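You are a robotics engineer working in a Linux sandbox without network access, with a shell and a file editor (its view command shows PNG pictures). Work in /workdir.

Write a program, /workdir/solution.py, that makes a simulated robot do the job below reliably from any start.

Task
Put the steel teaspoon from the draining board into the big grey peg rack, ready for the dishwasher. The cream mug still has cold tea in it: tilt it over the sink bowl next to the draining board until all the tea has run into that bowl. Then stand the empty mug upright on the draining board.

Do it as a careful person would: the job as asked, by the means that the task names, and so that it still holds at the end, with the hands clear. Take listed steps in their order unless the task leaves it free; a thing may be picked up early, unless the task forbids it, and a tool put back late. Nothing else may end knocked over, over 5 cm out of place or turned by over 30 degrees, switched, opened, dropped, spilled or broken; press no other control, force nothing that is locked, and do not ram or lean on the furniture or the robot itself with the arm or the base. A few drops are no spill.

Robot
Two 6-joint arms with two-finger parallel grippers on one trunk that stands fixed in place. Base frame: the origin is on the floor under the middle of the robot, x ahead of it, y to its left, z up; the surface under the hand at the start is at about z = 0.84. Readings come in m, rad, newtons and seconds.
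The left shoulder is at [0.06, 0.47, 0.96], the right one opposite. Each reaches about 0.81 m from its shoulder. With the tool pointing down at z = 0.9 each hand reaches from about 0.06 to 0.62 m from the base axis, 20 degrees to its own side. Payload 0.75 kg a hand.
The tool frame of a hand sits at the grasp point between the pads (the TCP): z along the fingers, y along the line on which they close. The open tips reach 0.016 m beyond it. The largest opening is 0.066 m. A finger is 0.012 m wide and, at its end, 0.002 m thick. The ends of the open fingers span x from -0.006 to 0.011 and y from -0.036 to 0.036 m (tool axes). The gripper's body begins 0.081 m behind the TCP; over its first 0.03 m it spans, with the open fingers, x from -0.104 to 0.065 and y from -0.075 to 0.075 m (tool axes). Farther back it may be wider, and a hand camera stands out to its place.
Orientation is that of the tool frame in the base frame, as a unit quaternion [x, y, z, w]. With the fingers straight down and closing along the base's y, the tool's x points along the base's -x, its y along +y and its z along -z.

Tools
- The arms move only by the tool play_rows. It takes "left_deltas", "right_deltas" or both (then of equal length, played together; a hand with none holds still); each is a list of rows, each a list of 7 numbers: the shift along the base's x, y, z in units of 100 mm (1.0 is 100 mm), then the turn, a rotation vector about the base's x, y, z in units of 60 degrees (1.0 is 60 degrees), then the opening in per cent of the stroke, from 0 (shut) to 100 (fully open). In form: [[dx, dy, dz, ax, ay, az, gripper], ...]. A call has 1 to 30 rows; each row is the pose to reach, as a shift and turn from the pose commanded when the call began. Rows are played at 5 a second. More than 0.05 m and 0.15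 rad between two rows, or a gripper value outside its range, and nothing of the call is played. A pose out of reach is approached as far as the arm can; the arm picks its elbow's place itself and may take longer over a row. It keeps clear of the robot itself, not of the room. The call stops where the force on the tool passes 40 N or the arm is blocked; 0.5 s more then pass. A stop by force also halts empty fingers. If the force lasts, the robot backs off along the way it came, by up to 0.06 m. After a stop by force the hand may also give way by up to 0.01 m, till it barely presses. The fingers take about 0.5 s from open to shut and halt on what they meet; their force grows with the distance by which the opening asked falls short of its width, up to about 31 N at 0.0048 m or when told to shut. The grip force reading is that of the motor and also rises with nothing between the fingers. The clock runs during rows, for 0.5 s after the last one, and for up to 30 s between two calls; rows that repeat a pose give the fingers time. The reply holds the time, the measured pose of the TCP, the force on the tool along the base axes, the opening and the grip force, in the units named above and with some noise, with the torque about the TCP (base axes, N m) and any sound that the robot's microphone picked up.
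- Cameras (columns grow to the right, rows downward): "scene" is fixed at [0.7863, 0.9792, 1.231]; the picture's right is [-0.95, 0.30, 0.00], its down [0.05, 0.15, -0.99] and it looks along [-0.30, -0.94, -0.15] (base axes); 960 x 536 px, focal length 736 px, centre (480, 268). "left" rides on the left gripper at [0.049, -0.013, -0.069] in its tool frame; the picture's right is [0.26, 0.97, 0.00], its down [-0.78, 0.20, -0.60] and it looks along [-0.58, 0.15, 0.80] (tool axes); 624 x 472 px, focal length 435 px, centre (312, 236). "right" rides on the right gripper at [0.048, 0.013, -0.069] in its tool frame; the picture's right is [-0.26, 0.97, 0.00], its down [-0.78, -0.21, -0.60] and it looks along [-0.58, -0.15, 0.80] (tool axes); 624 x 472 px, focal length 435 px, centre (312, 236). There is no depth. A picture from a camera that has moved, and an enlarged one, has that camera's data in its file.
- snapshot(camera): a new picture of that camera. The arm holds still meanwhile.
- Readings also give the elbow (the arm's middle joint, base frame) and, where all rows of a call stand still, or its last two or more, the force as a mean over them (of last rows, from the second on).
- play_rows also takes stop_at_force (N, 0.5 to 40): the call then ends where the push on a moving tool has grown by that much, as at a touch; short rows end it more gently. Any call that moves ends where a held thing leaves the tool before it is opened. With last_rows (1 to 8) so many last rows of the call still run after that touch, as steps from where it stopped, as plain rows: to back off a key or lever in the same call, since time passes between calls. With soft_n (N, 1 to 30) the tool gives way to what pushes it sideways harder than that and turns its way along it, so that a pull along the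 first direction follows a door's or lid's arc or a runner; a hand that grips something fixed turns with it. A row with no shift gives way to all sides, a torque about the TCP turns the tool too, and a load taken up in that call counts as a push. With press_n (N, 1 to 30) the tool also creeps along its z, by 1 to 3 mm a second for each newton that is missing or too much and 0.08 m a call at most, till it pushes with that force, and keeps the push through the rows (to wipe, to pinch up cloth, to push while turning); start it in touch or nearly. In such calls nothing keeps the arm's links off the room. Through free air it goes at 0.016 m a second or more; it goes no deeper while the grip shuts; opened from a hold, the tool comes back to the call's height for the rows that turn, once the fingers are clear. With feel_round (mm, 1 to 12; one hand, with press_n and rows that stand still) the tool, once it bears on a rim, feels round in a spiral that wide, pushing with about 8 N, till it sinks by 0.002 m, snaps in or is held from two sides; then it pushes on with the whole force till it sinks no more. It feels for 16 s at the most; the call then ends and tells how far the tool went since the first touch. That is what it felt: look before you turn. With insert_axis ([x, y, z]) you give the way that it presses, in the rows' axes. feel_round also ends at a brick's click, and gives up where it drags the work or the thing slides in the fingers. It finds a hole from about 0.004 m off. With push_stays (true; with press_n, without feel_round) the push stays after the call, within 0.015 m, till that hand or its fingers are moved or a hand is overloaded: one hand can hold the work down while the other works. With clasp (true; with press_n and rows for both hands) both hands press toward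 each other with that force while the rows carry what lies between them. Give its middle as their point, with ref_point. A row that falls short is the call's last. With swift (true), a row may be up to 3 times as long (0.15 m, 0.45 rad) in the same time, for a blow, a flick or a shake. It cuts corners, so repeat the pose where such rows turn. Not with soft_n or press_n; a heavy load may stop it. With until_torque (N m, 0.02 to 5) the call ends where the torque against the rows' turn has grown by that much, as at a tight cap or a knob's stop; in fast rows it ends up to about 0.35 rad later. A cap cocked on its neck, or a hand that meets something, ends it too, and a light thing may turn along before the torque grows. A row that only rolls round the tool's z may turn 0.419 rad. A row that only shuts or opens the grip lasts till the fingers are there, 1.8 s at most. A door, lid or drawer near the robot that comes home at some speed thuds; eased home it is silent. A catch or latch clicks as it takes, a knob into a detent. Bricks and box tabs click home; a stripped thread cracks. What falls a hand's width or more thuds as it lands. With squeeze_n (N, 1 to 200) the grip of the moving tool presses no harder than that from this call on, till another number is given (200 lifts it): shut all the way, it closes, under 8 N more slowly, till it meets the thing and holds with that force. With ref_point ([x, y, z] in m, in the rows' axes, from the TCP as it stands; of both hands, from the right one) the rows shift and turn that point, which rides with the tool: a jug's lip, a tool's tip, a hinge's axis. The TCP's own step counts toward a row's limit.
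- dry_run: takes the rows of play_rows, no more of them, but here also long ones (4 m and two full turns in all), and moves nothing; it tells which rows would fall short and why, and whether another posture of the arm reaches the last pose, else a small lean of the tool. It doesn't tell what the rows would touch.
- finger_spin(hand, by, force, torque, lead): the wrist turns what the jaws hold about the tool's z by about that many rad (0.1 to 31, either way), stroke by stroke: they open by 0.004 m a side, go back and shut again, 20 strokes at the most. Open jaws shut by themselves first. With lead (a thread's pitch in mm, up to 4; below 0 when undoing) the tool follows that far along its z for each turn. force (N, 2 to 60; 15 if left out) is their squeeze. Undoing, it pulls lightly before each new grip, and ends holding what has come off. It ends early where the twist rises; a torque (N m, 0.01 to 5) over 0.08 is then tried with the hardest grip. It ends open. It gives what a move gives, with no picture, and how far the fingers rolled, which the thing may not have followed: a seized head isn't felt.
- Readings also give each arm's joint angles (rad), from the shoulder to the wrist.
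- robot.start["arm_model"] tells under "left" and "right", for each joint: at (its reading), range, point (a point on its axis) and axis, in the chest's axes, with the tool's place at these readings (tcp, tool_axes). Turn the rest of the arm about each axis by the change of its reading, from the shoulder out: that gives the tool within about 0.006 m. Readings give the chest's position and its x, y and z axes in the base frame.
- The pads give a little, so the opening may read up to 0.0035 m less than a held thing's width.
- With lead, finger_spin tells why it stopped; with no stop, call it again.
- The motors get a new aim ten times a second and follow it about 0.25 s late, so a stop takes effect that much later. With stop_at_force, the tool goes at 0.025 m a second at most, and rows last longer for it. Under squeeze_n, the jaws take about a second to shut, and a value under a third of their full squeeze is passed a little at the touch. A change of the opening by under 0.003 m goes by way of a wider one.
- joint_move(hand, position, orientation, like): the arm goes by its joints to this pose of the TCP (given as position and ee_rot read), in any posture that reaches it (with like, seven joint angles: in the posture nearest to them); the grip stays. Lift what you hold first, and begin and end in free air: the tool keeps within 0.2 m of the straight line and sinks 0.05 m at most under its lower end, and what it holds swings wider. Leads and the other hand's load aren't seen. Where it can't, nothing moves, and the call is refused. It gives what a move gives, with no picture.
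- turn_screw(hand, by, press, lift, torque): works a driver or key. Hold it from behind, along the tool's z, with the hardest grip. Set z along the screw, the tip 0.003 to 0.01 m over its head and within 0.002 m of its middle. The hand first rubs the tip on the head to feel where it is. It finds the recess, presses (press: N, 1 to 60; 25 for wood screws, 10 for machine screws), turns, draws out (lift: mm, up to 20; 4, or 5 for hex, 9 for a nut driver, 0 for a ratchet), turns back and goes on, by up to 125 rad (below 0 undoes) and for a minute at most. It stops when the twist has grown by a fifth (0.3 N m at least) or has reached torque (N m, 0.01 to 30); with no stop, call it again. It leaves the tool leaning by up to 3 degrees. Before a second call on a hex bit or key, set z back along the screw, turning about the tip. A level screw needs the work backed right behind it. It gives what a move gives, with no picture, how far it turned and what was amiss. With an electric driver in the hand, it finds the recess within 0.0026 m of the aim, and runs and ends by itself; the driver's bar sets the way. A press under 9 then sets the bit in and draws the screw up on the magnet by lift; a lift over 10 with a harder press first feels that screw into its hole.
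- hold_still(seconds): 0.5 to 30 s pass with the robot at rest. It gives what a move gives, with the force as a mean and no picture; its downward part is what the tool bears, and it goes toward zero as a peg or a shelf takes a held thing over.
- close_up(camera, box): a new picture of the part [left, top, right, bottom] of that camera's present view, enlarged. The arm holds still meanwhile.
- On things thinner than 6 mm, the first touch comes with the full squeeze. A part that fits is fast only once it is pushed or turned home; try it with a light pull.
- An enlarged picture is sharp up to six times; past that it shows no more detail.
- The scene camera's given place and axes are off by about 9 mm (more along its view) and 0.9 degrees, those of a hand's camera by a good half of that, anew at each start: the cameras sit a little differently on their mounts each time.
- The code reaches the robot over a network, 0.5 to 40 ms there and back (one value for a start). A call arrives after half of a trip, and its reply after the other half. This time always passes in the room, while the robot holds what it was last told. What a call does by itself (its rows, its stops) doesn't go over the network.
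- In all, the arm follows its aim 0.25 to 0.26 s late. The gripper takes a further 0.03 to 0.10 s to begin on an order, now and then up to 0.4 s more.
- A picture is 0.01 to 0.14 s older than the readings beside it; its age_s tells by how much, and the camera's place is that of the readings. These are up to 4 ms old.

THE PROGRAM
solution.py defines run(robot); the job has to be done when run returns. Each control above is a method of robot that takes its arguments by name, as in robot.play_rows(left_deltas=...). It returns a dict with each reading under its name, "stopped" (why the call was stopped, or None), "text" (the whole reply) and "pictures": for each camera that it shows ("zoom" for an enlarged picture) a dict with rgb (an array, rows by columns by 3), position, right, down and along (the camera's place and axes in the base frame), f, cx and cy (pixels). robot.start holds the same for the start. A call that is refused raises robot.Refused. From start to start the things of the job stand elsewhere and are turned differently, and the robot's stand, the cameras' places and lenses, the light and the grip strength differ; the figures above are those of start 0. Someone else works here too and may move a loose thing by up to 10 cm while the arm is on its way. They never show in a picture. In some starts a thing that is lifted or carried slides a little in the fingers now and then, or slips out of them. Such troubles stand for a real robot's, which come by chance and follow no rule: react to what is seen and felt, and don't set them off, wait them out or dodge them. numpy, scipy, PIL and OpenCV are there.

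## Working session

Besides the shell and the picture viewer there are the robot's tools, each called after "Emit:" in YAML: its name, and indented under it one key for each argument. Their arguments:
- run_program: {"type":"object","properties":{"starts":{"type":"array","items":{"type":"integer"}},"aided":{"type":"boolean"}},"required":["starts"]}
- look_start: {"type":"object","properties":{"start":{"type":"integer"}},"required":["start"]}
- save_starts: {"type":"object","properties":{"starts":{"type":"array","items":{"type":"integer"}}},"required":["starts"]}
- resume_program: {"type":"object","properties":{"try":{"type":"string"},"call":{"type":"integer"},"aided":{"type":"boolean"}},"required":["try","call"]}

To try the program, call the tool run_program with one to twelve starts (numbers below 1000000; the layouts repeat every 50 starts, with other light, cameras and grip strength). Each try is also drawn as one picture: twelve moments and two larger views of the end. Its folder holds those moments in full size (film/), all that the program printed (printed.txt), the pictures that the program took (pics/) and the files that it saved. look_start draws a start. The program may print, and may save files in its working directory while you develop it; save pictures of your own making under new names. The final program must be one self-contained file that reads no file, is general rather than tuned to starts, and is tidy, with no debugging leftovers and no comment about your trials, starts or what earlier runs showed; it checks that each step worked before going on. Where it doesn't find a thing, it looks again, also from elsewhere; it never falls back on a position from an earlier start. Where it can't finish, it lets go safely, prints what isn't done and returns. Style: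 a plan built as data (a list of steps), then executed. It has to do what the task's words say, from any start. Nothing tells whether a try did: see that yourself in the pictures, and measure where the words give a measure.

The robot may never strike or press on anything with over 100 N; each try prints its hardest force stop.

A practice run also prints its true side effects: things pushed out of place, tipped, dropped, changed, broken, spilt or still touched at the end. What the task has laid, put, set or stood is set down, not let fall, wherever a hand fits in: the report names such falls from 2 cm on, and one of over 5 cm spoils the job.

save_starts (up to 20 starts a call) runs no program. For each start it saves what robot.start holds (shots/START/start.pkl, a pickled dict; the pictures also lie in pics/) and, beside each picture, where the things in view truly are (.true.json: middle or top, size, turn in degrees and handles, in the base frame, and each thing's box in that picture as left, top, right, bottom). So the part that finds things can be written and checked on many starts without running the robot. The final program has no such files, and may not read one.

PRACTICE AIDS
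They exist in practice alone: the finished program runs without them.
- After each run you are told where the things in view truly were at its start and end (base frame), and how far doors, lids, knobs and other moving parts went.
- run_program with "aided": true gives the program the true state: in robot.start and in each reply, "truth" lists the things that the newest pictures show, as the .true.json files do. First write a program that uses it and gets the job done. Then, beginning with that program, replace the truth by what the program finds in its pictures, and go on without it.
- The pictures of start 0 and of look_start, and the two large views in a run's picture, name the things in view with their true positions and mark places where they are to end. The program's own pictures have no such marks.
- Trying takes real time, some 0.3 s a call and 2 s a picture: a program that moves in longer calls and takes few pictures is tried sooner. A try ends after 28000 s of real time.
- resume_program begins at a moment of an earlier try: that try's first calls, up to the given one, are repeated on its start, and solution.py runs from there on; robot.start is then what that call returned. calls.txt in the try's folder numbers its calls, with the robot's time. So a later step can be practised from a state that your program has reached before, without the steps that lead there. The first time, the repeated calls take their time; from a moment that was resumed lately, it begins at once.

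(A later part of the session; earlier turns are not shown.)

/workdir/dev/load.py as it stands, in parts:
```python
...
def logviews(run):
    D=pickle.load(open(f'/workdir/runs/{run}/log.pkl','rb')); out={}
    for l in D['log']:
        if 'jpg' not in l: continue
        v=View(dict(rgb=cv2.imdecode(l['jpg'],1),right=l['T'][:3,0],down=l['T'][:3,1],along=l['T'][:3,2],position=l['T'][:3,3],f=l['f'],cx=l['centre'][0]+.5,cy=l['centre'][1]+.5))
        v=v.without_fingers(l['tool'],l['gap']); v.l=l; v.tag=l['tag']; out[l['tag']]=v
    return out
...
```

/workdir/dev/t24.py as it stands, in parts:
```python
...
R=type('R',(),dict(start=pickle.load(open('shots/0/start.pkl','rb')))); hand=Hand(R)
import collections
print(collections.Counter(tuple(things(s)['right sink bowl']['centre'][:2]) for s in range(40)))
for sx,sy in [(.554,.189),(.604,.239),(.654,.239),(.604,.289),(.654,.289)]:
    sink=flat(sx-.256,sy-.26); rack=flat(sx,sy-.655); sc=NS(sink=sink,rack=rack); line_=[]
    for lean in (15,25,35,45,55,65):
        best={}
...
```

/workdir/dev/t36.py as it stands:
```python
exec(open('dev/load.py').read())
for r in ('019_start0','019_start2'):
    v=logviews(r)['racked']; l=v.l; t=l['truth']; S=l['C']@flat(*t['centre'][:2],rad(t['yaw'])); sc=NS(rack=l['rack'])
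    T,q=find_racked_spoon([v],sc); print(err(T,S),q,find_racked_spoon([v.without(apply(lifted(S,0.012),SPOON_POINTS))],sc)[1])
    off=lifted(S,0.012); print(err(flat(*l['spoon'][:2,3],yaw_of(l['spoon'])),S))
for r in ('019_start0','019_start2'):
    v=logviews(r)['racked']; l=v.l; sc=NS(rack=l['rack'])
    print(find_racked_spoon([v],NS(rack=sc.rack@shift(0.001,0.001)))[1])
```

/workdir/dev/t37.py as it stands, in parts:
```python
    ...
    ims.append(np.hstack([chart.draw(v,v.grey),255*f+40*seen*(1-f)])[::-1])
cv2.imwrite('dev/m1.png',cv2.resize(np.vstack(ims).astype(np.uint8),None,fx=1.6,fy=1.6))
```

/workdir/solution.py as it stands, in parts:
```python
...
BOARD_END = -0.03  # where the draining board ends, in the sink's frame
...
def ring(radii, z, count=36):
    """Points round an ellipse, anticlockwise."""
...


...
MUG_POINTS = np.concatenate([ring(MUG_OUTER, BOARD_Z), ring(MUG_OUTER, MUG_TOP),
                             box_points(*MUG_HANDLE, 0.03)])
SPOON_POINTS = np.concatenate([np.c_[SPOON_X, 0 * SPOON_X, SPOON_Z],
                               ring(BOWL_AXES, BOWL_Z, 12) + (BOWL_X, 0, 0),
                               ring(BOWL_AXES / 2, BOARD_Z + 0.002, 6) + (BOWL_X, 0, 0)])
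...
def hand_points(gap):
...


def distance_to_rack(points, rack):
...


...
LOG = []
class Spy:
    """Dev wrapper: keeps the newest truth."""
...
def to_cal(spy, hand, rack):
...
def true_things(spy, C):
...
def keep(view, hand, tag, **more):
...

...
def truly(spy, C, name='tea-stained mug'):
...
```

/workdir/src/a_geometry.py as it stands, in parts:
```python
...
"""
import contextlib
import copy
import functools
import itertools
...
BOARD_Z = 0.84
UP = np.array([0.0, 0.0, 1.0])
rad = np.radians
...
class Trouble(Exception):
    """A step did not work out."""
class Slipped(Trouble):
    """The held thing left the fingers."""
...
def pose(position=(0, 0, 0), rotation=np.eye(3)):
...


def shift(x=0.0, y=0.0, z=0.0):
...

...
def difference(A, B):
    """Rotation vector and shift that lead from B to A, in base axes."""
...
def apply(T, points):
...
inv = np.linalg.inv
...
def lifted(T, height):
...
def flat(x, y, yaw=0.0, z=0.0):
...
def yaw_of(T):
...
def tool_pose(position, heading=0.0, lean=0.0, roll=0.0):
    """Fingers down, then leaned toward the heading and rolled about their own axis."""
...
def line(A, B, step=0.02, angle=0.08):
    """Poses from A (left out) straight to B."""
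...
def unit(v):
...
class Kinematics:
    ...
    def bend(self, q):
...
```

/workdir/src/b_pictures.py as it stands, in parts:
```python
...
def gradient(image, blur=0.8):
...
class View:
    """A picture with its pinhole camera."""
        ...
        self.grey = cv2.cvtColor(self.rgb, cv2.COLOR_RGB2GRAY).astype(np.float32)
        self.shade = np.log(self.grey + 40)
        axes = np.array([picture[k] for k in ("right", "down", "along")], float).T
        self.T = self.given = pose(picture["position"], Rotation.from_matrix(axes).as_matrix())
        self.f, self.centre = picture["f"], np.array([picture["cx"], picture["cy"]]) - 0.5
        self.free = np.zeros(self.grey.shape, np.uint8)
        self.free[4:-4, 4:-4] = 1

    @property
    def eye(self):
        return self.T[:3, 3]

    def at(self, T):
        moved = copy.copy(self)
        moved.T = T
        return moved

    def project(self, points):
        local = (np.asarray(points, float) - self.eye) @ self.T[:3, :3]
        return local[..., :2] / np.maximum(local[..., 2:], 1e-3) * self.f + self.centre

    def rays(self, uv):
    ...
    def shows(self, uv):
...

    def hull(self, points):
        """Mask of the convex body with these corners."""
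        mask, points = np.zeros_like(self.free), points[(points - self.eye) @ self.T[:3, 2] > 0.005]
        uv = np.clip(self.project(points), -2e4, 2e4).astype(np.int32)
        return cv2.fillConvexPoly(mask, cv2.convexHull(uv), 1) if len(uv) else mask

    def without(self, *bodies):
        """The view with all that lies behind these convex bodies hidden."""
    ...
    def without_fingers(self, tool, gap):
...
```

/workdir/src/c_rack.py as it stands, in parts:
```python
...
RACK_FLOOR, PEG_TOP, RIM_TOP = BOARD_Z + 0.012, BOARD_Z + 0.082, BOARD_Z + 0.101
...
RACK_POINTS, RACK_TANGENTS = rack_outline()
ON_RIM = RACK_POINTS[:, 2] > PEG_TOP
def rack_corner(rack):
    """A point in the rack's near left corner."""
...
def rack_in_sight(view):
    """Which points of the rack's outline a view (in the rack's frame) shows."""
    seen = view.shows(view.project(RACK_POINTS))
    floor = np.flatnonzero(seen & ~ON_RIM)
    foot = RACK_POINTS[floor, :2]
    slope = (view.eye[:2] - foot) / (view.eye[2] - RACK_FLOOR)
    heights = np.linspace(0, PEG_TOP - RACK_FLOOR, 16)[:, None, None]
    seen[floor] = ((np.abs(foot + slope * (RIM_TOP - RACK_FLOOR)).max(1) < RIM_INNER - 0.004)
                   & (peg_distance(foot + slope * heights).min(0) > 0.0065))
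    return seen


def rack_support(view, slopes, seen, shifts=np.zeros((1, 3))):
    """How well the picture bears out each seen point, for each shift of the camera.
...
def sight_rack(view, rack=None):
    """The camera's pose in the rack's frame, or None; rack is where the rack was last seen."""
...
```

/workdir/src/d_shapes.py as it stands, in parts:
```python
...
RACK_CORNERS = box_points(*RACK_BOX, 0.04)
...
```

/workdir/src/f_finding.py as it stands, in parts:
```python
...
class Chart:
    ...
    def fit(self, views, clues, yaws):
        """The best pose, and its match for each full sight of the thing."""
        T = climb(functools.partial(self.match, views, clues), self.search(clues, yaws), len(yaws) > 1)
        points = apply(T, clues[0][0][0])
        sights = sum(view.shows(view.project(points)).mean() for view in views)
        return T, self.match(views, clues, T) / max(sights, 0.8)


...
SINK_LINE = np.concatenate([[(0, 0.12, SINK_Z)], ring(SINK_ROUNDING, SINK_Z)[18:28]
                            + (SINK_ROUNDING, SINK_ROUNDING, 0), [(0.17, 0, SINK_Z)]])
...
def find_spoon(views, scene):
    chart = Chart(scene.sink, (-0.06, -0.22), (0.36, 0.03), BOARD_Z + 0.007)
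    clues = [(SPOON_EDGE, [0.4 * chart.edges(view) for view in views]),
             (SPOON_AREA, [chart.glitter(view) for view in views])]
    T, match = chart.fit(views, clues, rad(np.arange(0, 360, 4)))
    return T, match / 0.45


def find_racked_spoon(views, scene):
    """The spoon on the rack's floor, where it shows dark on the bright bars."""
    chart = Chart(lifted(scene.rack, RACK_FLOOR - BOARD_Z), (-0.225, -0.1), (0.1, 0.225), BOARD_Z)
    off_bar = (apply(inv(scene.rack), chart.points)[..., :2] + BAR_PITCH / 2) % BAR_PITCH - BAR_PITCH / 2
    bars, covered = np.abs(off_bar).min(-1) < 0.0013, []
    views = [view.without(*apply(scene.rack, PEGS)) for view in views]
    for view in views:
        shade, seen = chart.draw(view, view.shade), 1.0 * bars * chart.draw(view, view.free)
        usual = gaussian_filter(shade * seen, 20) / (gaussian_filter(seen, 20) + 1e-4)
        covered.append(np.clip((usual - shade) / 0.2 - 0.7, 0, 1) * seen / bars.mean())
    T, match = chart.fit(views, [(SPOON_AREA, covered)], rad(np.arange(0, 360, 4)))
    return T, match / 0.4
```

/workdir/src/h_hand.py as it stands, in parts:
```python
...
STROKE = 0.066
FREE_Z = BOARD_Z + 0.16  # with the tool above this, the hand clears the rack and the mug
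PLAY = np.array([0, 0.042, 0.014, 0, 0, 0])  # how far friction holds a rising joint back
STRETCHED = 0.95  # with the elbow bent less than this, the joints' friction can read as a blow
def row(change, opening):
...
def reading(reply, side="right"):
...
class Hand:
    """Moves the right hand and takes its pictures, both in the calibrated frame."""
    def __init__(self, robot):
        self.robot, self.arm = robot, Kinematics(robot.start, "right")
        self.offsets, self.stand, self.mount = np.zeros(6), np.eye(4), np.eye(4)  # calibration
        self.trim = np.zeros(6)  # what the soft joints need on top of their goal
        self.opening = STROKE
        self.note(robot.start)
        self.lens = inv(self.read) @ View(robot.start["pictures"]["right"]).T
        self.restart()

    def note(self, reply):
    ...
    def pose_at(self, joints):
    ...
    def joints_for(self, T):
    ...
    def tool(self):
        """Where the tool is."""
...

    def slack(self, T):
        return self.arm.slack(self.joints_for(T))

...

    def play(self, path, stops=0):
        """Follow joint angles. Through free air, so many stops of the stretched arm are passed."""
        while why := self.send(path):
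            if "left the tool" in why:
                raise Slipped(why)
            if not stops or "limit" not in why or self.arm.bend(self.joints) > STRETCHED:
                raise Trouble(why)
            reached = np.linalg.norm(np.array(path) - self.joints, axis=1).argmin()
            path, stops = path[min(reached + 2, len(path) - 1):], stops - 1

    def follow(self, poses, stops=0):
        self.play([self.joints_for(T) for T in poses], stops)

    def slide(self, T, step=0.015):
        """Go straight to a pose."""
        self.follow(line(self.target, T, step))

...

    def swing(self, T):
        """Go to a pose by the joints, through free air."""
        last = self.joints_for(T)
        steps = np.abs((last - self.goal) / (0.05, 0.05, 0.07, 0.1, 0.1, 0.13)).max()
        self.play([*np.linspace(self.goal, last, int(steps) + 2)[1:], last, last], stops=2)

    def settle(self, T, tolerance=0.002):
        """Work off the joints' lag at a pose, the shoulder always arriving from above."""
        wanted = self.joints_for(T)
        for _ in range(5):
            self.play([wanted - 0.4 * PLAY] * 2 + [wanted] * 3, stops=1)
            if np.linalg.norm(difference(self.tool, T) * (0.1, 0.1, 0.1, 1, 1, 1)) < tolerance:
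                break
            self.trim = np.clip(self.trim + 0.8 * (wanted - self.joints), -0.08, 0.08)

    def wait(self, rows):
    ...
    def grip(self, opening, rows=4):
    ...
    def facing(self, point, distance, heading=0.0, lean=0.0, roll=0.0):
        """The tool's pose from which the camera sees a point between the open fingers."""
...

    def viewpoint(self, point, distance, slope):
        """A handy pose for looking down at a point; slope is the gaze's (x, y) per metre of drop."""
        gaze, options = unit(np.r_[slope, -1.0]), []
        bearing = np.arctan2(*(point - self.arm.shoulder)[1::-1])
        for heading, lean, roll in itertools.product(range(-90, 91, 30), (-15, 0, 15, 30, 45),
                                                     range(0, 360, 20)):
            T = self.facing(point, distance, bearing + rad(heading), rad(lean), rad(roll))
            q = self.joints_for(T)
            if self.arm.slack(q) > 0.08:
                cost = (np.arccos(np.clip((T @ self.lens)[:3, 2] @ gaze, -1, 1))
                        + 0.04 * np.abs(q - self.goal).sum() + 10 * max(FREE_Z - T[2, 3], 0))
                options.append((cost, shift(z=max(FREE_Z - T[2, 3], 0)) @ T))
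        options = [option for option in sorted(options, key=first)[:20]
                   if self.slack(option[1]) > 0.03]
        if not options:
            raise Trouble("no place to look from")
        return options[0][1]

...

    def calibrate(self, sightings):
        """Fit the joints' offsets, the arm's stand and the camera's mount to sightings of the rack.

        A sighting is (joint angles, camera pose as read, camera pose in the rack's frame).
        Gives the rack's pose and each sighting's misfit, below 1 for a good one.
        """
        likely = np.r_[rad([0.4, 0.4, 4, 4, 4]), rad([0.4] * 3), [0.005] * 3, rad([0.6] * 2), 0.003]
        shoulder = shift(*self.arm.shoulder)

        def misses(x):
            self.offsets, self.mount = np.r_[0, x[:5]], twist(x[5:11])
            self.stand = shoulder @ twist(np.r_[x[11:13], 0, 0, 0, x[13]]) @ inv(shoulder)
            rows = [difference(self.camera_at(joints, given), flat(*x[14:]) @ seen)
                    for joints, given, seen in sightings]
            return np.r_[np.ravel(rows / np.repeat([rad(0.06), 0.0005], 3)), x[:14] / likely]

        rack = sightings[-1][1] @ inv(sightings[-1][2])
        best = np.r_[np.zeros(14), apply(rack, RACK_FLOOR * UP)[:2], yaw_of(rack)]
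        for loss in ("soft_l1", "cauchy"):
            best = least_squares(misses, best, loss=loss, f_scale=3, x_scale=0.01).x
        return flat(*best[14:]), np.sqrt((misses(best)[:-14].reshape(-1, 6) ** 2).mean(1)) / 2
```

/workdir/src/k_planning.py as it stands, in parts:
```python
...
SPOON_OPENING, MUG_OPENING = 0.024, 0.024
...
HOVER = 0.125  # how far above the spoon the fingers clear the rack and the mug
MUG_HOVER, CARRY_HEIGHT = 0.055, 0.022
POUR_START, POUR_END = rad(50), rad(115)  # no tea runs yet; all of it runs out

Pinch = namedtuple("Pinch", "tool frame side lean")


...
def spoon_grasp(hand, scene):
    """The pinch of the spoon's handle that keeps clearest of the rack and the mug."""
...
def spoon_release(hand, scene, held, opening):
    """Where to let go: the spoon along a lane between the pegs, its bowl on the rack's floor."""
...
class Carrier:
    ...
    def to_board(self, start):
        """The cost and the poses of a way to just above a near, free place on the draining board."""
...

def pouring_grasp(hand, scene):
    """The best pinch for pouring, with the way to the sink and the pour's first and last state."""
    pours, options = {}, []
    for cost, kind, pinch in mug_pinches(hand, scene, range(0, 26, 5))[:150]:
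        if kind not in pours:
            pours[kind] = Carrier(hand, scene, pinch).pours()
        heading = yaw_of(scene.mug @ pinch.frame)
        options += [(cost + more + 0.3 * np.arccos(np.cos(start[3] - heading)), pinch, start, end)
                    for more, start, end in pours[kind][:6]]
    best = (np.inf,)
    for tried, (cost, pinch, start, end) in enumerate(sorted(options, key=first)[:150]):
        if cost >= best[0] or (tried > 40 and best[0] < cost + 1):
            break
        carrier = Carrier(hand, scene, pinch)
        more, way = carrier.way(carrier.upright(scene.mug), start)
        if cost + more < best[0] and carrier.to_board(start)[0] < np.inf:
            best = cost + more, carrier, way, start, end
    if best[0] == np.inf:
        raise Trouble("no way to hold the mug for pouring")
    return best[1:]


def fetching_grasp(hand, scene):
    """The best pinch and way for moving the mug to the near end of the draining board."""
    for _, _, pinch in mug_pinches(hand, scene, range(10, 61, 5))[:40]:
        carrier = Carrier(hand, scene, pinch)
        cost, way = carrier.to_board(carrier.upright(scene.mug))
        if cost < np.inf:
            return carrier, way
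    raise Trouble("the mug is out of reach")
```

```bash
cd /workdir; python3 - <<'E'
p='/workdir/src/f_finding.py'; s=open(p).read()
s=s.replace("(-0.225, -0.1), (0.1, 0.225), BOARD_Z)","(-0.21, -0.1), (0.1, 0.21), BOARD_Z)").replace("return T, match / 0.4\n","return T, match / 0.55\n")
open(p,'w').write(s)

p='/workdir/src/k_planning.py'; s=open(p).read()
s=s.replace("POUR_START, POUR_END = rad(50), rad(115)","POUR_START, POUR_END = rad(56), rad(115)")
open(p,'w').write(s)

p='/workdir/src/h_hand.py'; s=open(p).read()
s=s.replace('''FREE_Z = BOARD_Z + 0.16  # with the tool above this, the hand clears the rack and the mug
''','''FREE_Z = RIM_TOP + 0.035  # above this, the hand clears the rack and the mug
EMPTY_GAP = 0.0004  # shut fingers that are farther apart than this hold something
''')
s=s.replace('''        self.opening = STROKE
        self.note(robot.start)
        self.lens = inv(self.read) @ View(robot.start["pictures"]["right"]).T
''','''        self.opening, self.trail = STROKE, []
        self.note(robot.start)
        self.camera = View(robot.start["pictures"]["right"]).without_fingers(self.read, STROKE)
        self.lens = inv(self.read) @ self.camera.T
''')
s=s.replace('''    def slack(self, T):
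        return self.arm.slack''','''    @property
    def holding(self):
        return self.opening == 0 and self.gap > EMPTY_GAP

    def slack(self, T):
        return self.arm.slack''')
i=s.index("    def play(self"); j=s.index("    def follow(")
s=s[:i]+'''    def play(self, path, stops=0):
        """Follow joint angles. Through free air, so many stops of the stretched arm are passed."""
        held = self.holding
        while why := self.send(path):
            reached = np.linalg.norm(np.array(path) - self.joints, axis=1).argmin()
            self.trail += path[:reached]
            if "left the tool" in why:
                raise Slipped(why)
            if not stops or "limit" not in why or self.arm.bend(self.joints) > STRETCHED:
                raise Trouble(why)
            path, stops = path[min(reached + 2, len(path) - 1):], stops - 1
        self.trail += path
        if held and not self.holding:
            raise Slipped("the fingers are empty")

'''+s[j:]
i=s.index("    def swing(self"); j=s.index("    def settle(")
s=s[:i]+'''    def headroom(self, T):
        """How far the whole hand is above the height at which it clears everything."""
        return apply(T, hand_points(self.opening))[:, 2].min() - FREE_Z

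    def swing(self, T):
        """Go to a pose by the joints, keeping high on the way."""
        last = self.joints_for(T)
        steps = int(np.abs((last - self.goal) / (0.05, 0.05, 0.07, 0.1, 0.1, 0.13)).max()) + 1
        path = list(np.linspace(self.goal, last, steps + 1))
        ends = self.headroom(self.target), self.headroom(T)
        for k, q in enumerate(path):
            wanted = min(0, ends[0] + 0.012 * k, ends[1] + 0.012 * (steps - k))
            raised = self.joints_for(lifted(self.pose_at(q), wanted - self.headroom(self.pose_at(q))))
            if self.headroom(self.pose_at(q)) < wanted and self.arm.slack(raised) > 0:
                path[k] = raised
        self.play([*path[1:], last, last], stops=2)

    def rise(self):
        """Lift the hand clear, drawing it in where the arm is too short for that."""
        T = self.target
        inward = unit((self.arm.shoulder - T[:3, 3]) * (1, 1, 0))
        for _ in range(30):
            if self.headroom(T) >= 0:
                break
            T = lifted(T, 0.008)
            while self.bend(T) < 0.3:
                T = shift(*0.002 * inward) @ T
        self.follow(line(self.target, T, 0.008), stops=2)

'''+s[j:]
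i=s.index("    def viewpoint(self"); j=s.index("    def calibrate(")
s=s[:i]+'''    def shown(self, T, points):
        """The share of these points that the camera would see past the open fingers."""
        return self.camera.at(T @ self.lens).shows_points(points).mean()

    def viewpoint(self, points, distance, slope):
        """A handy pose for looking down at points; slope is the gaze's (x, y) per metre of drop."""
        middle, gaze, options = (points.min(0) + points.max(0)) / 2, unit(np.r_[slope, -1.0]), []
        bearing = np.arctan2(*(middle - self.arm.shoulder)[1::-1])
        for heading, lean, roll in itertools.product(range(-90, 91, 30), (-15, 0, 15, 30, 45),
                                                     range(0, 360, 20)):
            T = self.facing(middle, distance, bearing + rad(heading), rad(lean), rad(roll))
            askew = np.arccos(np.clip((T @ self.lens)[:3, 2] @ gaze, -1, 1))
            if askew < 0.8:
                lift = max(-self.headroom(T), 0)
                T = lifted(T, lift)
                if self.slack(T) > 0.06:
                    way = np.abs(self.joints_for(T) - self.goal).sum()
                    options.append((askew + 0.04 * way + 5 * lift - 2 * self.shown(T, points), T))
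        if not options:
            raise Trouble("no place to look from")
        return min(options, key=first)[1]

    def look_at(self, points, distance, slope):
        self.swing(self.viewpoint(points, distance, slope))
        return self.look()

'''+s[j:]
open(p,'w').write(s)

p='/workdir/src/b_pictures.py'; s=open(p).read()
s=s.replace('''    def hull(self''','''    def shows_points(self, points):
        return self.shows(self.project(points))

    def hull(self''')
open(p,'w').write(s)
p='/workdir/src/f_finding.py'; s=open(p).read()
s=s.replace("view.shows(view.project(points)).mean()","view.shows_points(points).mean()"); open(p,'w').write(s)
p='/workdir/src/c_rack.py'; s=open(p).read()
s=s.replace("view.shows(view.project(RACK_POINTS))","view.shows_points(RACK_POINTS)"); open(p,'w').write(s)
E
cat > src/m_survey.py <<'E'
# ---------------------------------------------------------------- looking for things

LOOKOUTS = [(0.30, -0.22, 1.15), (0.24, -0.12, 1.15), (0.36, -0.32, 1.15), (0.22, -0.32, 1.15)]
# Heading, lean and roll (degrees) of the tool for the calibration's pictures.
CALIBRATION_VIEWS = [(0, 0, 0), (0, 15, 60), (90, 45, -150), (60, 35, 180), (-60, 30, -120),
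                     (-30, -15, -120), (-30, 45, 150), (70, 0, 0), (30, 30, -150), (-30, 20, -90)]

# A thing is sought at spots given in the frame of another, and from the given slopes of the gaze.
Thing = namedtuple("Thing", "name find points beside spots slopes")
SINK = Thing("sink", find_sink, SINK_LINE[1:-1], "rack",
             [(-0.24, 0.42), (-0.3, 0.46), (-0.16, 0.4), (-0.22, 0.52)],
             [(0, 0), (0, 0.5), (-0.2, 0.2), (0.1, -0.3)])
MUG = Thing("mug", find_mug, MUG_POINTS[MUG_POINTS[:, 2] > BOARD_Z + 0.05], "sink",
            [(0.19, -0.06), (0.07, -0.06), (0.29, -0.06)],
            [(0.35, 0), (0, 0), (0.1, 0.3), (0.1, -0.3)])
SPOON = Thing("spoon", find_spoon, SPOON_POINTS, "sink",
              [(0.04, -0.06), (0.14, -0.07), (0.02, -0.1), (0.24, -0.07)],
              [(0.1, -0.25), (0, 0), (0.3, -0.1), (-0.2, -0.1)])


@dataclasses.dataclass
class Scene:
    """Poses of the things as last seen, and what is planned for the one in the hand."""

    rack: np.ndarray = None
    sink: np.ndarray = None
    mug: np.ndarray = None
    spoon: np.ndarray = None
    spoon_in_hand: np.ndarray = None
    pour: Pour = None


def apart(A, B, points):
    return np.linalg.norm(apply(A, points) - apply(B, points), axis=1).max()


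def unhidden(view, scene, thing):
    """The view without the rack, and without the mug where that may hide the thing."""
    bodies = [apply(scene.rack, RACK_CORNERS)]
    if thing is SPOON:
        bodies.append(apply(scene.mug, MUG_POINTS))
    return view.without(*bodies)


def locate(hand, scene, thing):
    """Look round until pictures from different places agree on the thing's pose."""
    guess, views, spots = getattr(scene, thing.name), [], itertools.cycle(thing.spots)
    for slope in 3 * thing.slopes:
        if guess is None:
            area = ring(0.08, thing.points[:, 2].mean(), 12) + (*next(spots), 0)
            view = hand.look_at(apply(getattr(scene, thing.beside), area), 0.3, slope)
        else:
            view = hand.look_at(apply(guess, thing.points), 0.24, slope)
        view = unhidden(view, scene, thing)
        found, trust = thing.find([view], scene)
        if views and np.linalg.norm(found[:3, 3] - guess[:3, 3]) < 0.012:
            views.append(view)
            guess, trust = thing.find(views[-3:], scene)
            if trust >= 1:
                setattr(scene, thing.name, guess)
                return
        else:
            guess, views = (found, [view]) if trust >= 0.8 else (None, [])
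    raise Trouble(f"the {thing.name} is not to be seen")


def approach(hand, scene, thing, T):
    """Go to a pose above a thing, making sure on the way that it is still in its place."""
    place = getattr(scene, thing.name)
    points, options = apply(place, thing.points), []
    for offset in itertools.product(*[np.arange(-0.09, 0.091, 0.03)] * 2, (0, 0.03, 0.06)):
        P = shift(*offset) @ T
        if (hand.slack(P) > 0.05 and hand.headroom(P) > -0.015
                and (P @ hand.lens)[2, 3] > points[:, 2].max() + 0.09):
            options.append((4 * np.linalg.norm(offset) - hand.shown(P, points), P))
    if options:
        hand.swing(min(options, key=first)[1])
        view = unhidden(hand.look(), scene, thing)
        if view.shows_points(points).mean() > 0.6:
            found, trust = thing.find([view], scene)
            if np.linalg.norm(found[:3, 3] - place[:3, 3]) > 0.008 or (
                    trust >= 1 and apart(found, place, thing.points) > 0.02):
                raise Trouble(f"the {thing.name} has moved")
    hand.swing(T)


def rack_in_place(view, scene):
    """Whether the bars of the rack's floor show where they should."""
    local = view.at(inv(scene.rack) @ view.T)
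    seen = rack_in_sight(local) & ~ON_RIM
    shifts = 0.001 * np.array(list(itertools.product(range(-3, 4), range(-3, 4), (-2, 0, 2))))
    return seen.sum() < 20 or rack_support(local, gradient(view.grey), seen, shifts).mean(1).max() > 0.5
E
cat > src/s_steps.py <<'E'
# ---------------------------------------------------------------- the steps

SPOON_RELEASE_OPENING = 0.016


def park_left_hand(hand, scene):
    here = reading(hand.reply, "left")
    if here[1, 3] < 0.4:
        poses = line(here, pose((0.31, 0.47, max(here[2, 3], 1.15)), here[:3, :3]), 0.03)
        hand.note(hand.robot.play_rows(left_deltas=[row(difference(T, here), STROKE) for T in poses]))
    if hand.reply["left_position"][1] < 0.4:
        raise Trouble("the left hand is still in the way")


def calibrate(hand, scene):
    sightings, rack = [], None

    def sight(T):
        hand.swing(T)
        view = hand.look()
        seen = sight_rack(view, rack)
        if seen is not None:
            sightings.append((hand.joints, view.given, seen))
        return seen is not None

    if not any(sight(tool_pose(spot)) for spot in LOOKOUTS):
        raise Trouble("the rack is not to be seen")
    rack, misfit = hand.calibrate(sightings)
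    for angles in CALIBRATION_VIEWS:
        T = hand.facing(rack_corner(rack), 0.27, *rad(angles))
        if (misfit < 2).sum() < 7 and hand.slack(T) > 0.03 and sight(T):
            rack, misfit = hand.calibrate(sightings)
    if (misfit < 2).sum() < 5 or misfit[-2:].min() > 2:
        raise Trouble("the pictures of the rack disagree")
    scene.rack = rack


def locate_sink(hand, scene):
    locate(hand, scene, SINK)


def locate_rack(hand, scene):
    for slope in ((0.2, 0), (0, 0), (0.3, -0.3), (0.4, 0.2)):
        view = hand.look_at(rack_corner(scene.rack) + ring(0.06, 0, 12), 0.28, slope)
        if rack_in_place(view, scene):
            return
        if (seen := sight_rack(view)) is not None:
            T = view.T @ inv(seen)
            scene.rack = flat(*apply(T, RACK_FLOOR * UP)[:2], yaw_of(T))
    raise Trouble("the rack is not to be seen")


def pinch(hand, narrowest, widest):
    """Shut the fingers on a thing of about this thickness."""
    hand.grip(0, 6)
    hand.trail = [hand.goal]
    if not narrowest < hand.gap < widest:
        raise Trouble(f"the fingers shut to {1000 * hand.gap:.1f} mm")


def pick_up_spoon(hand, scene):
    locate(hand, scene, MUG)
    locate(hand, scene, SPOON)
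    T = spoon_grasp(hand, scene)
    approach(hand, scene, SPOON, lifted(T, HOVER))
    hand.grip(SPOON_OPENING, 2)
    hand.slide(lifted(T, 0.018))
    hand.settle(lifted(T, 0.018))
    hand.slide(lifted(T, 0.006), 0.004)
    hand.touch_down(lifted(T, -0.012))
    if hand.tool[2, 3] > T[2, 3] + 0.007:
        raise Trouble("the fingers did not get down to the board")
    pinch(hand, EMPTY_GAP, 0.012)
    scene.spoon_in_hand = inv(T) @ scene.spoon
    aside = scene.rack[:3, 1] * np.clip(0.015 - distance_to_rack(apply(scene.spoon, SPOON_POINTS), scene.rack), 0, 0.008)
    hand.slide(shift(*aside) @ lifted(T, 0.03), 0.006)
    hand.slide(shift(*aside) @ lifted(T, HOVER))


def rack_spoon(hand, scene):
    T = spoon_release(hand, scene, scene.spoon_in_hand, SPOON_RELEASE_OPENING)
    hand.swing(lifted(T, HOVER))
    if not rack_in_place(hand.look().without(apply(hand.tool @ scene.spoon_in_hand, SPOON_POINTS)), scene):
        raise Trouble("the rack has moved")
    for height in (0.075, 0.02):
        hand.slide(lifted(T, height), 0.008)
        hand.settle(lifted(T, height))
    hand.slide(T, 0.003)
    hand.grip(SPOON_RELEASE_OPENING)
    draw_clear(hand)


def check_spoon(hand, scene):
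    spots = [(-0.125, 0.1), (-0.125, 0.0), (-0.03, 0.12), (-0.03, 0.0)]
    spots.insert(0, apply(inv(scene.rack) @ hand.target @ scene.spoon_in_hand, BOARD_Z * UP)[:2])
    for spot in spots:
        area = ring(0.07, RACK_FLOOR, 12) + (*np.clip(spot, -0.15, 0.15), 0)
        if find_racked_spoon([hand.look_at(apply(scene.rack, area), 0.26, (0, 0))], scene)[1] >= 1:
            return
    raise Trouble("the spoon is not to be seen in the rack")


def lift_mug(hand, scene, carrier, raised):
    T = scene.mug @ carrier.pinch.tool
    approach(hand, scene, MUG, lifted(T, MUG_HOVER))
    hand.grip(MUG_OPENING, 2)
    hand.settle(lifted(T, 0.045))
    hand.slide(T, 0.005)
    hand.settle(T)
    if np.linalg.norm(difference(hand.tool, T)[3:]) > 0.007:
        raise Trouble("the fingers did not get astride the mug's rim")
    pinch(hand, 0.002, 0.01)
    hand.follow(line(T, raised, 0.005), stops=2)
    hand.settle(raised)


def set_mug_down(hand, scene, carrier, way):
    hand.follow(way, stops=4)
    hand.settle(way[-1])
    T = lifted(way[-1], -CARRY_HEIGHT)
    scene.mug = T @ inv(carrier.pinch.tool)
    if not hand.touch_down(lifted(T, -0.018)):
        raise Trouble("the mug does not come to stand")
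    hand.grip(MUG_OPENING, 5)
    draw_clear(hand)


def fetch_mug(hand, scene):
    """Plan the pour; a mug that is too far away for it is first brought nearer."""
    locate(hand, scene, MUG)
    with contextlib.suppress(Trouble):
        scene.pour = plan_pour(hand, scene)
        if min(map(hand.bend, scene.pour.way)) > 0.78:
            return
    carrier, way = plan_fetch(hand, scene)
    lift_mug(hand, scene, carrier, way[0])
    set_mug_down(hand, scene, carrier, way)
    locate(hand, scene, MUG)
    scene.pour = plan_pour(hand, scene)


def pick_up_mug(hand, scene):
    lift_mug(hand, scene, scene.pour.carrier, scene.pour.way[0])


def pour_tea(hand, scene):
    carrier, way, start, end = scene.pour
    hand.follow(way, stops=4)
    hand.follow(carrier.path(start, end, (1, 1, 1, 1, rad(1.5))), stops=4)
    hand.wait(20)
    if (hand.tool @ inv(carrier.pinch.tool))[2, 2] > np.cos(POUR_END - rad(10)):
        raise Trouble("the mug did not tip far enough")


def stand_mug(hand, scene):
    carrier, _, start, end = scene.pour
    hand.follow(carrier.path(end, start), stops=4)
    set_mug_down(hand, scene, carrier, carrier.to_board(start)[1])


def check_mug(hand, scene):
    locate(hand, scene, MUG)
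    x, y = (inv(scene.sink) @ scene.mug)[:2, 3]
    if x < 0.05 or y > BOARD_END - 0.03:
        raise Trouble("the mug does not stand wholly on the draining board")


def withdraw(hand, scene):
    hand.swing(tool_pose(LOOKOUTS[0]))


def draw_clear(hand):
    hand.rise()
    hand.trim = np.zeros(6)
    hand.grip(STROKE, 2)


def let_go(hand):
    """Take what is held back the way it came and set it down there, then lift the hand clear."""
    if hand.holding:
        back = hand.trail[::-1]
        with contextlib.suppress(Slipped):
            hand.play(back, stops=6)
            hand.touch_down(lifted(hand.target, -0.015))
    hand.grip(max(hand.opening, SPOON_RELEASE_OPENING))
    draw_clear(hand)


# ---------------------------------------------------------------- the plan

# After trouble in a step, the robot lets go and takes the plan up again at the step's fallback.
Step = namedtuple("Step", "aim action fallback")
PLAN = [
    Step("move the left hand aside", park_left_hand, park_left_hand),
    Step("calibrate on the rack", calibrate, calibrate),
    Step("find the sink", locate_sink, calibrate),
    Step("find the rack", locate_rack, calibrate),
    Step("pick up the spoon", pick_up_spoon, locate_rack),
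    Step("lay the spoon in the rack", rack_spoon, check_spoon),
    Step("see that the spoon is in the rack", check_spoon, locate_rack),
    Step("get the mug within easy reach", fetch_mug, fetch_mug),
    Step("pick up the mug", pick_up_mug, fetch_mug),
    Step("pour the tea into the sink", pour_tea, fetch_mug),
    Step("stand the mug on the draining board", stand_mug, check_mug),
    Step("see that the mug stands upright on the board", check_mug, fetch_mug),
    Step("take the hand away", withdraw, withdraw),
]
TRIES = 5  # for each step


def run(robot):
    hand, scene = Hand(robot), Scene()
    actions, failures, index = [step.action for step in PLAN], collections.Counter(), 0
    while index < len(PLAN):
        step = PLAN[index]
        try:
            step.action(hand, scene)
            index += 1
        except (Trouble, robot.Refused) as trouble:
            print(f"Could not {step.aim}: {trouble}")
            failures[step.aim] += 1
            try:
                let_go(hand)
            except (Trouble, robot.Refused) as more:
                print(f"Could not draw the hand clear: {more}")
                break
            if failures[step.aim] >= TRIES:
                break
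            index = actions.index(step.fallback)
    print("Not done: " + "; ".join(step.aim for step in PLAN[index:]) if PLAN[index:] else "Done.")
E
python3 - <<'E'
p='/workdir/src/a_geometry.py'; s=open(p).read()
s=s.replace("import contextlib\nimport copy\n","import collections\nimport contextlib\nimport copy\nimport dataclasses\n"); open(p,'w').write(s)
p='/workdir/src/k_planning.py'; s=open(p).read()
s=s.replace('Pinch = namedtuple("Pinch", "tool frame side lean")','Pinch = namedtuple("Pinch", "tool frame side lean")\nPour = namedtuple("Pour", "carrier way start end")')
s=s.replace("def pouring_grasp","def plan_pour").replace("def fetching_grasp","def plan_fetch").replace("return best[1:]","return Pour(*best[1:])")
s=s.rstrip('\n')+'\n\n\n'
open(p,'w').write(s)
for f in ('f_finding','m_survey'):
    p=f'/workdir/src/{f}.py'; s=open(p).read().rstrip('\n')+'\n\n\n'; open(p,'w').write(s)
E
cat > dev/e8.py <<'E'
# dev harness: runs the real plan, logging pictures and errors against the truth
_run = run
def run(robot):
    global locate, pinch, Hand
    spy = Spy(robot); st = {}; aided = bool(robot.start.get('truth'))
    _locate, _pinch, _look, _play, _send = locate, pinch, Hand.look, Hand.play, Hand.send
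    NAME = dict(mug='tea-stained mug', spoon='teaspoon')
    def calib(scene):
        if 'C' not in st: st['C'] = to_cal(spy, None, scene.rack)
        return st['C']
    def look(hand):
        v = _look(hand); sc = st.get('scene')
        return keep(v, hand, f"{st.get('step')}:{len(LOG)}", truth=copy.deepcopy({k: spy.truth.get(n) for k, n in NAME.items()}), C=st.get('C'), scene=dict(vars(sc), pour=None) if sc else None, time=hand.reply['time'], pinch=st.get('pinch'))
    def send(hand, path):
        why = _send(hand, path)
        if why: print(f"[stop {st.get('step')} b{hand.arm.bend(hand.joints):.2f} {why[:40]}]", end=' ')
        return why
    Hand.look, Hand.send = look, send
    def locate(hand, scene, thing):
        n = len(LOG); _locate(hand, scene, thing)
        if aided:
            d = inv(true_things(spy, calib(scene))[thing.name]) @ getattr(scene, thing.name)
            e = np.hypot(*d[:2, 3]) * 1000; a = np.degrees(yaw_of(d))
            if e > (3 if thing is not SINK else 9) or abs(a) > 4 or len(LOG) - n > 2: print(f"<{thing.name} {d[0,3]*1e3:.0f},{d[1,3]*1e3:.0f},{a:.0f} n{len(LOG)-n}>", end=' ')
    def inhand(hand, tag, reset=False):
        if not aided: return
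        name = NAME['spoon' if 'spoon' in st['step'] else 'mug']; _, c, t = truly(spy, calib(st['scene']), name); p = apply(inv(hand.tool), c) * 1000
        if reset: st['ref'] = p
        elif np.linalg.norm(p - st['ref']) > 4: print(f"({tag} slid {','.join(f'{x:.0f}' for x in p - st['ref'])} t{t['tilt']} g{hand.gap*1e3:.1f})", end=' ')
        if 'mug' in name: hand.look()
    def pinch(hand, a, b):
        _pinch(hand, a, b); print(f"g{hand.gap*1e3:.1f}", end=' '); inhand(hand, 'shut', True)
    global lift_mug
    _lift = lift_mug
    def lift_mug(hand, scene, carrier, raised):
        st['pinch'] = tuple(carrier.pinch); print(f"L{carrier.pinch.lean}", end=' '); _lift(hand, scene, carrier, raised); inhand(hand, 'up')
    _td = Hand.touch_down
    def touch_down(hand, T):
        if hand.holding: inhand(hand, 'over')
        return _td(hand, T)
    Hand.touch_down = touch_down
    def wrap(f):
        def g(hand, scene):
            st['step'], st['scene'] = f.__name__, scene; f(hand, scene)
            if f.__name__ in ('pick_up_spoon', 'pour_tea'): inhand(hand, f.__name__)
            if f.__name__ == 'withdraw': print(f"t{hand.reply['time']:.0f}", end=' ')
        return g
    W = {s.action: wrap(s.action) for s in PLAN}
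    PLAN[:] = [Step(s.aim, W[s.action], W[s.fallback]) for s in PLAN]
    try: _run(spy)
    finally: pickle.dump(dict(log=LOG), open('log.pkl', 'wb'))
E
dev/build.sh e8; python3 dev/t36.py; python3 -m pyflakes solution.py 2>&1 | head
```

```text
-17.0,  0.5, -2.4 1.584826088229761 0.4669737475570183
-143.2, -1.0, -0.0
  0.6,  3.0, -2.1 1.6260908483728864 0.5341767542705274
-138.6,  0.6, -1.0
1.3552386153238345
1.4550185983927093
python3.13: No module named pyflakes
```

Emit:
run_program:
  starts: [5,0]
  aided: true

```text
start 5: the program ran to its end; ended at 262 s after 157 calls; force stops 0; side effects: none; picture: runs/025_start5/film.png
truly, at the start (base frame, m): teaspoon middle [0.32, -0.109, 0.847], turned -90.0 degrees; grey peg rack top [0.534, -0.433, 0.852], turned -90.0 degrees; tea-stained mug middle [0.417, -0.083, 0.887], turned 18.0 degrees; right sink bowl middle [0.554, 0.239, 0.69], turned -90.0 degrees; draining board top [0.54, -0.35, 0.84], turned -90.0 degrees; grey peg rack middle [0.534, -0.433, 0.891], turned -90.0 degrees
truly, at the end (base frame, m): teaspoon middle [0.503, -0.351, 0.86], turned -95.0 degrees; grey peg rack top [0.534, -0.433, 0.852], turned -90.0 degrees; tea-stained mug middle [0.402, -0.095, 0.887], turned 37.0 degrees; right sink bowl middle [0.554, 0.239, 0.69], turned -90.0 degrees; draining board top [0.54, -0.35, 0.84], turned -90.0 degrees; grey peg rack middle [0.534, -0.433, 0.891], turned -90.0 degrees
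Could not pick up the spoon: the fingers are empty
g2.6 (pick_up_spoon slid 3,-5,7 t69 g1.0) [stop rack_spoon b1.13 stopped in row 5 (right hand): the held ] Could not lay the spoon in the rack: stopped in row 5 (right hand): the held thing left the tool; the commanded pose is now the measured one
L10 g5.1 t262 Done.

start 0: the program ran to its end; ended at 251 s after 159 calls; force stops 0; side effects: none; picture: runs/025_start0/film.png
truly, at the start (base frame, m): teaspoon middle [0.387, -0.077, 0.846], turned 5.0 degrees; grey peg rack top [0.624, -0.416, 0.852], turned -90.0 degrees; tea-stained mug middle [0.569, -0.076, 0.887], turned 75.0 degrees; right sink bowl middle [0.604, 0.239, 0.69], turned -90.0 degrees; draining board top [0.59, -0.35, 0.84], turned -90.0 degrees; grey peg rack middle [0.624, -0.416, 0.891], turned -90.0 degrees
truly, at the end (base frame, m): teaspoon middle [0.524, -0.239, 0.86], turned 0.0 degrees; grey peg rack top [0.624, -0.416, 0.852], turned -90.0 degrees; tea-stained mug middle [0.435, -0.082, 0.887], turned 92.0 degrees; right sink bowl middle [0.604, 0.239, 0.69], turned -90.0 degrees; draining board top [0.59, -0.35, 0.84], turned -90.0 degrees
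g6.5 L30 g5.1 L15 g4.4 t251 Done.
```

View /workdir/runs/025_start5/film.png

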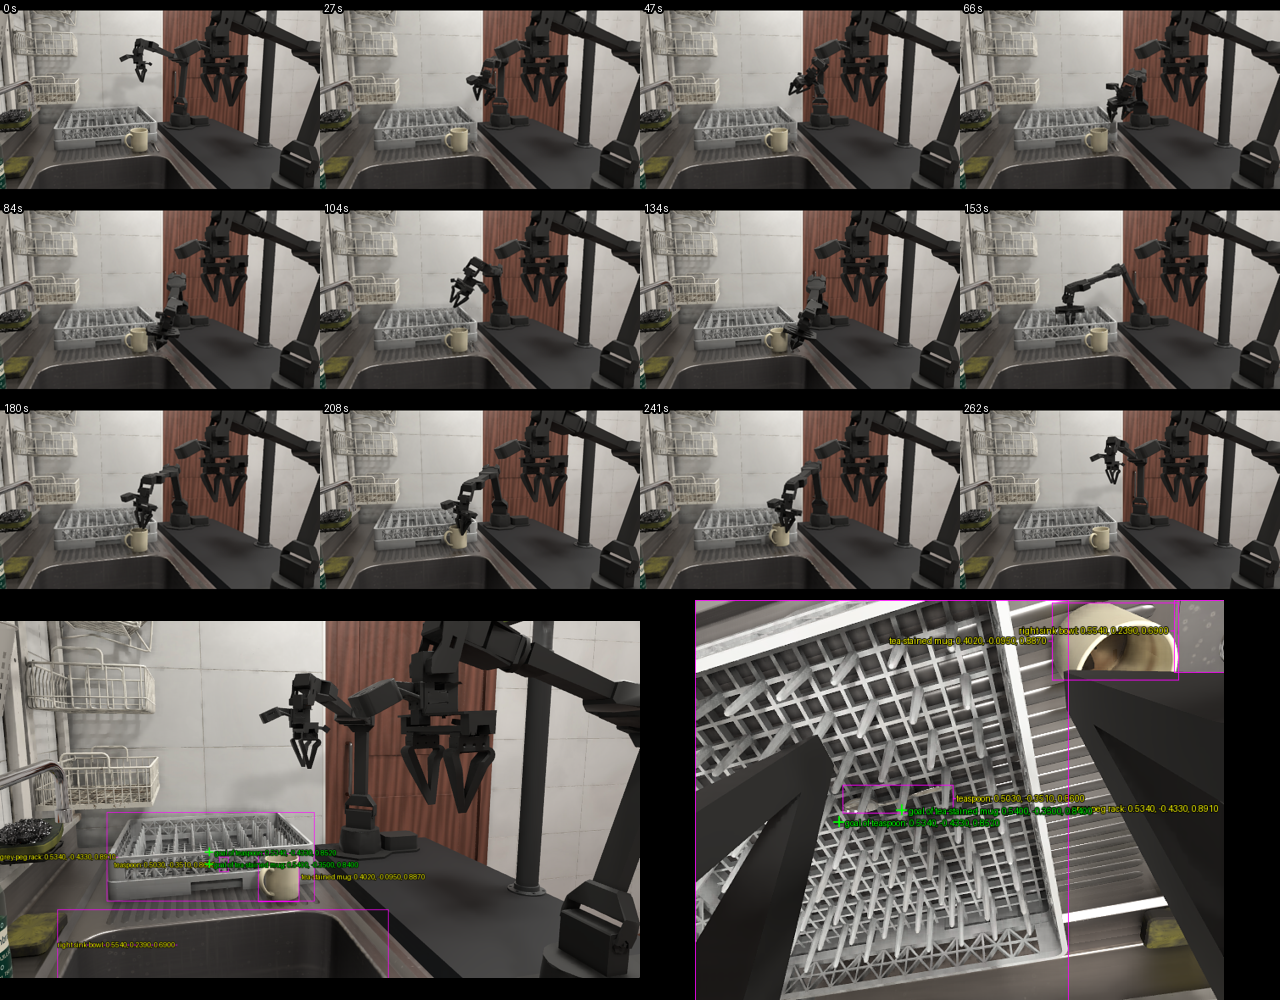

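```bash
cd /workdir; cat > dev/t38.py <<'E'
exec(open('dev/load.py').read())
V=logviews(sys.argv[1]); ims=[]
for k,v in V.items():
    if any(w in k for w in sys.argv[2:]) or not sys.argv[2:]:
        im=(v.rgb[...,::-1]*(0.6+0.4*v.free[...,None])).astype(np.uint8).copy(); cv2.putText(im,f"{k} {v.l['time']:.0f}s",(5,30),0,1.0,(0,255,255),2); ims.append(cv2.resize(im,(312,236),interpolation=cv2.INTER_AREA))
while len(ims)%5: ims.append(ims[0]*0)
cv2.imwrite('dev/m1.png',np.vstack([np.hstack(ims[k:k+5]) for k in range(0,len(ims),5)]))
E
python3 dev/t38.py 025_start5 sink rack spoon mug pour; sed -n 38,80p runs/025_start5/calls.txt | tr '\n' ';'
```

```text
38 75.6 s play_rows;39 77.1 s play_rows;40 78.4 s play_rows;41 79.1 s play_rows;42 79.9 s play_rows;43 80.6 s play_rows;44 81.3 s play_rows;45 82.0 s play_rows;46 83.9 s play_rows;47 85.4 s play_rows;48 89.8 s play_rows;49 90.7 s play_rows;50 97.3 s play_rows;51 98.2 s play_rows;52 98.2 s snapshot;53 101.4 s play_rows;54 101.4 s snapshot;55 104.5 s play_rows;56 104.5 s snapshot;57 107.0 s play_rows;58 107.1 s snapshot;59 109.2 s play_rows;60 109.2 s snapshot;61 116.7 s play_rows;62 118.6 s play_rows;63 118.6 s snapshot;64 120.5 s play_rows;65 121.6 s play_rows;66 123.8 s play_rows;67 125.3 s play_rows;68 126.8 s play_rows;69 128.1 s play_rows;70 128.8 s play_rows;71 129.5 s play_rows;72 130.2 s play_rows;73 131.0 s play_rows;74 131.7 s play_rows;75 133.6 s play_rows;76 133.6 s snapshot;77 135.5 s play_rows;78 137.5 s play_rows;79 137.5 s snapshot;80 141.4 s play_rows;
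```

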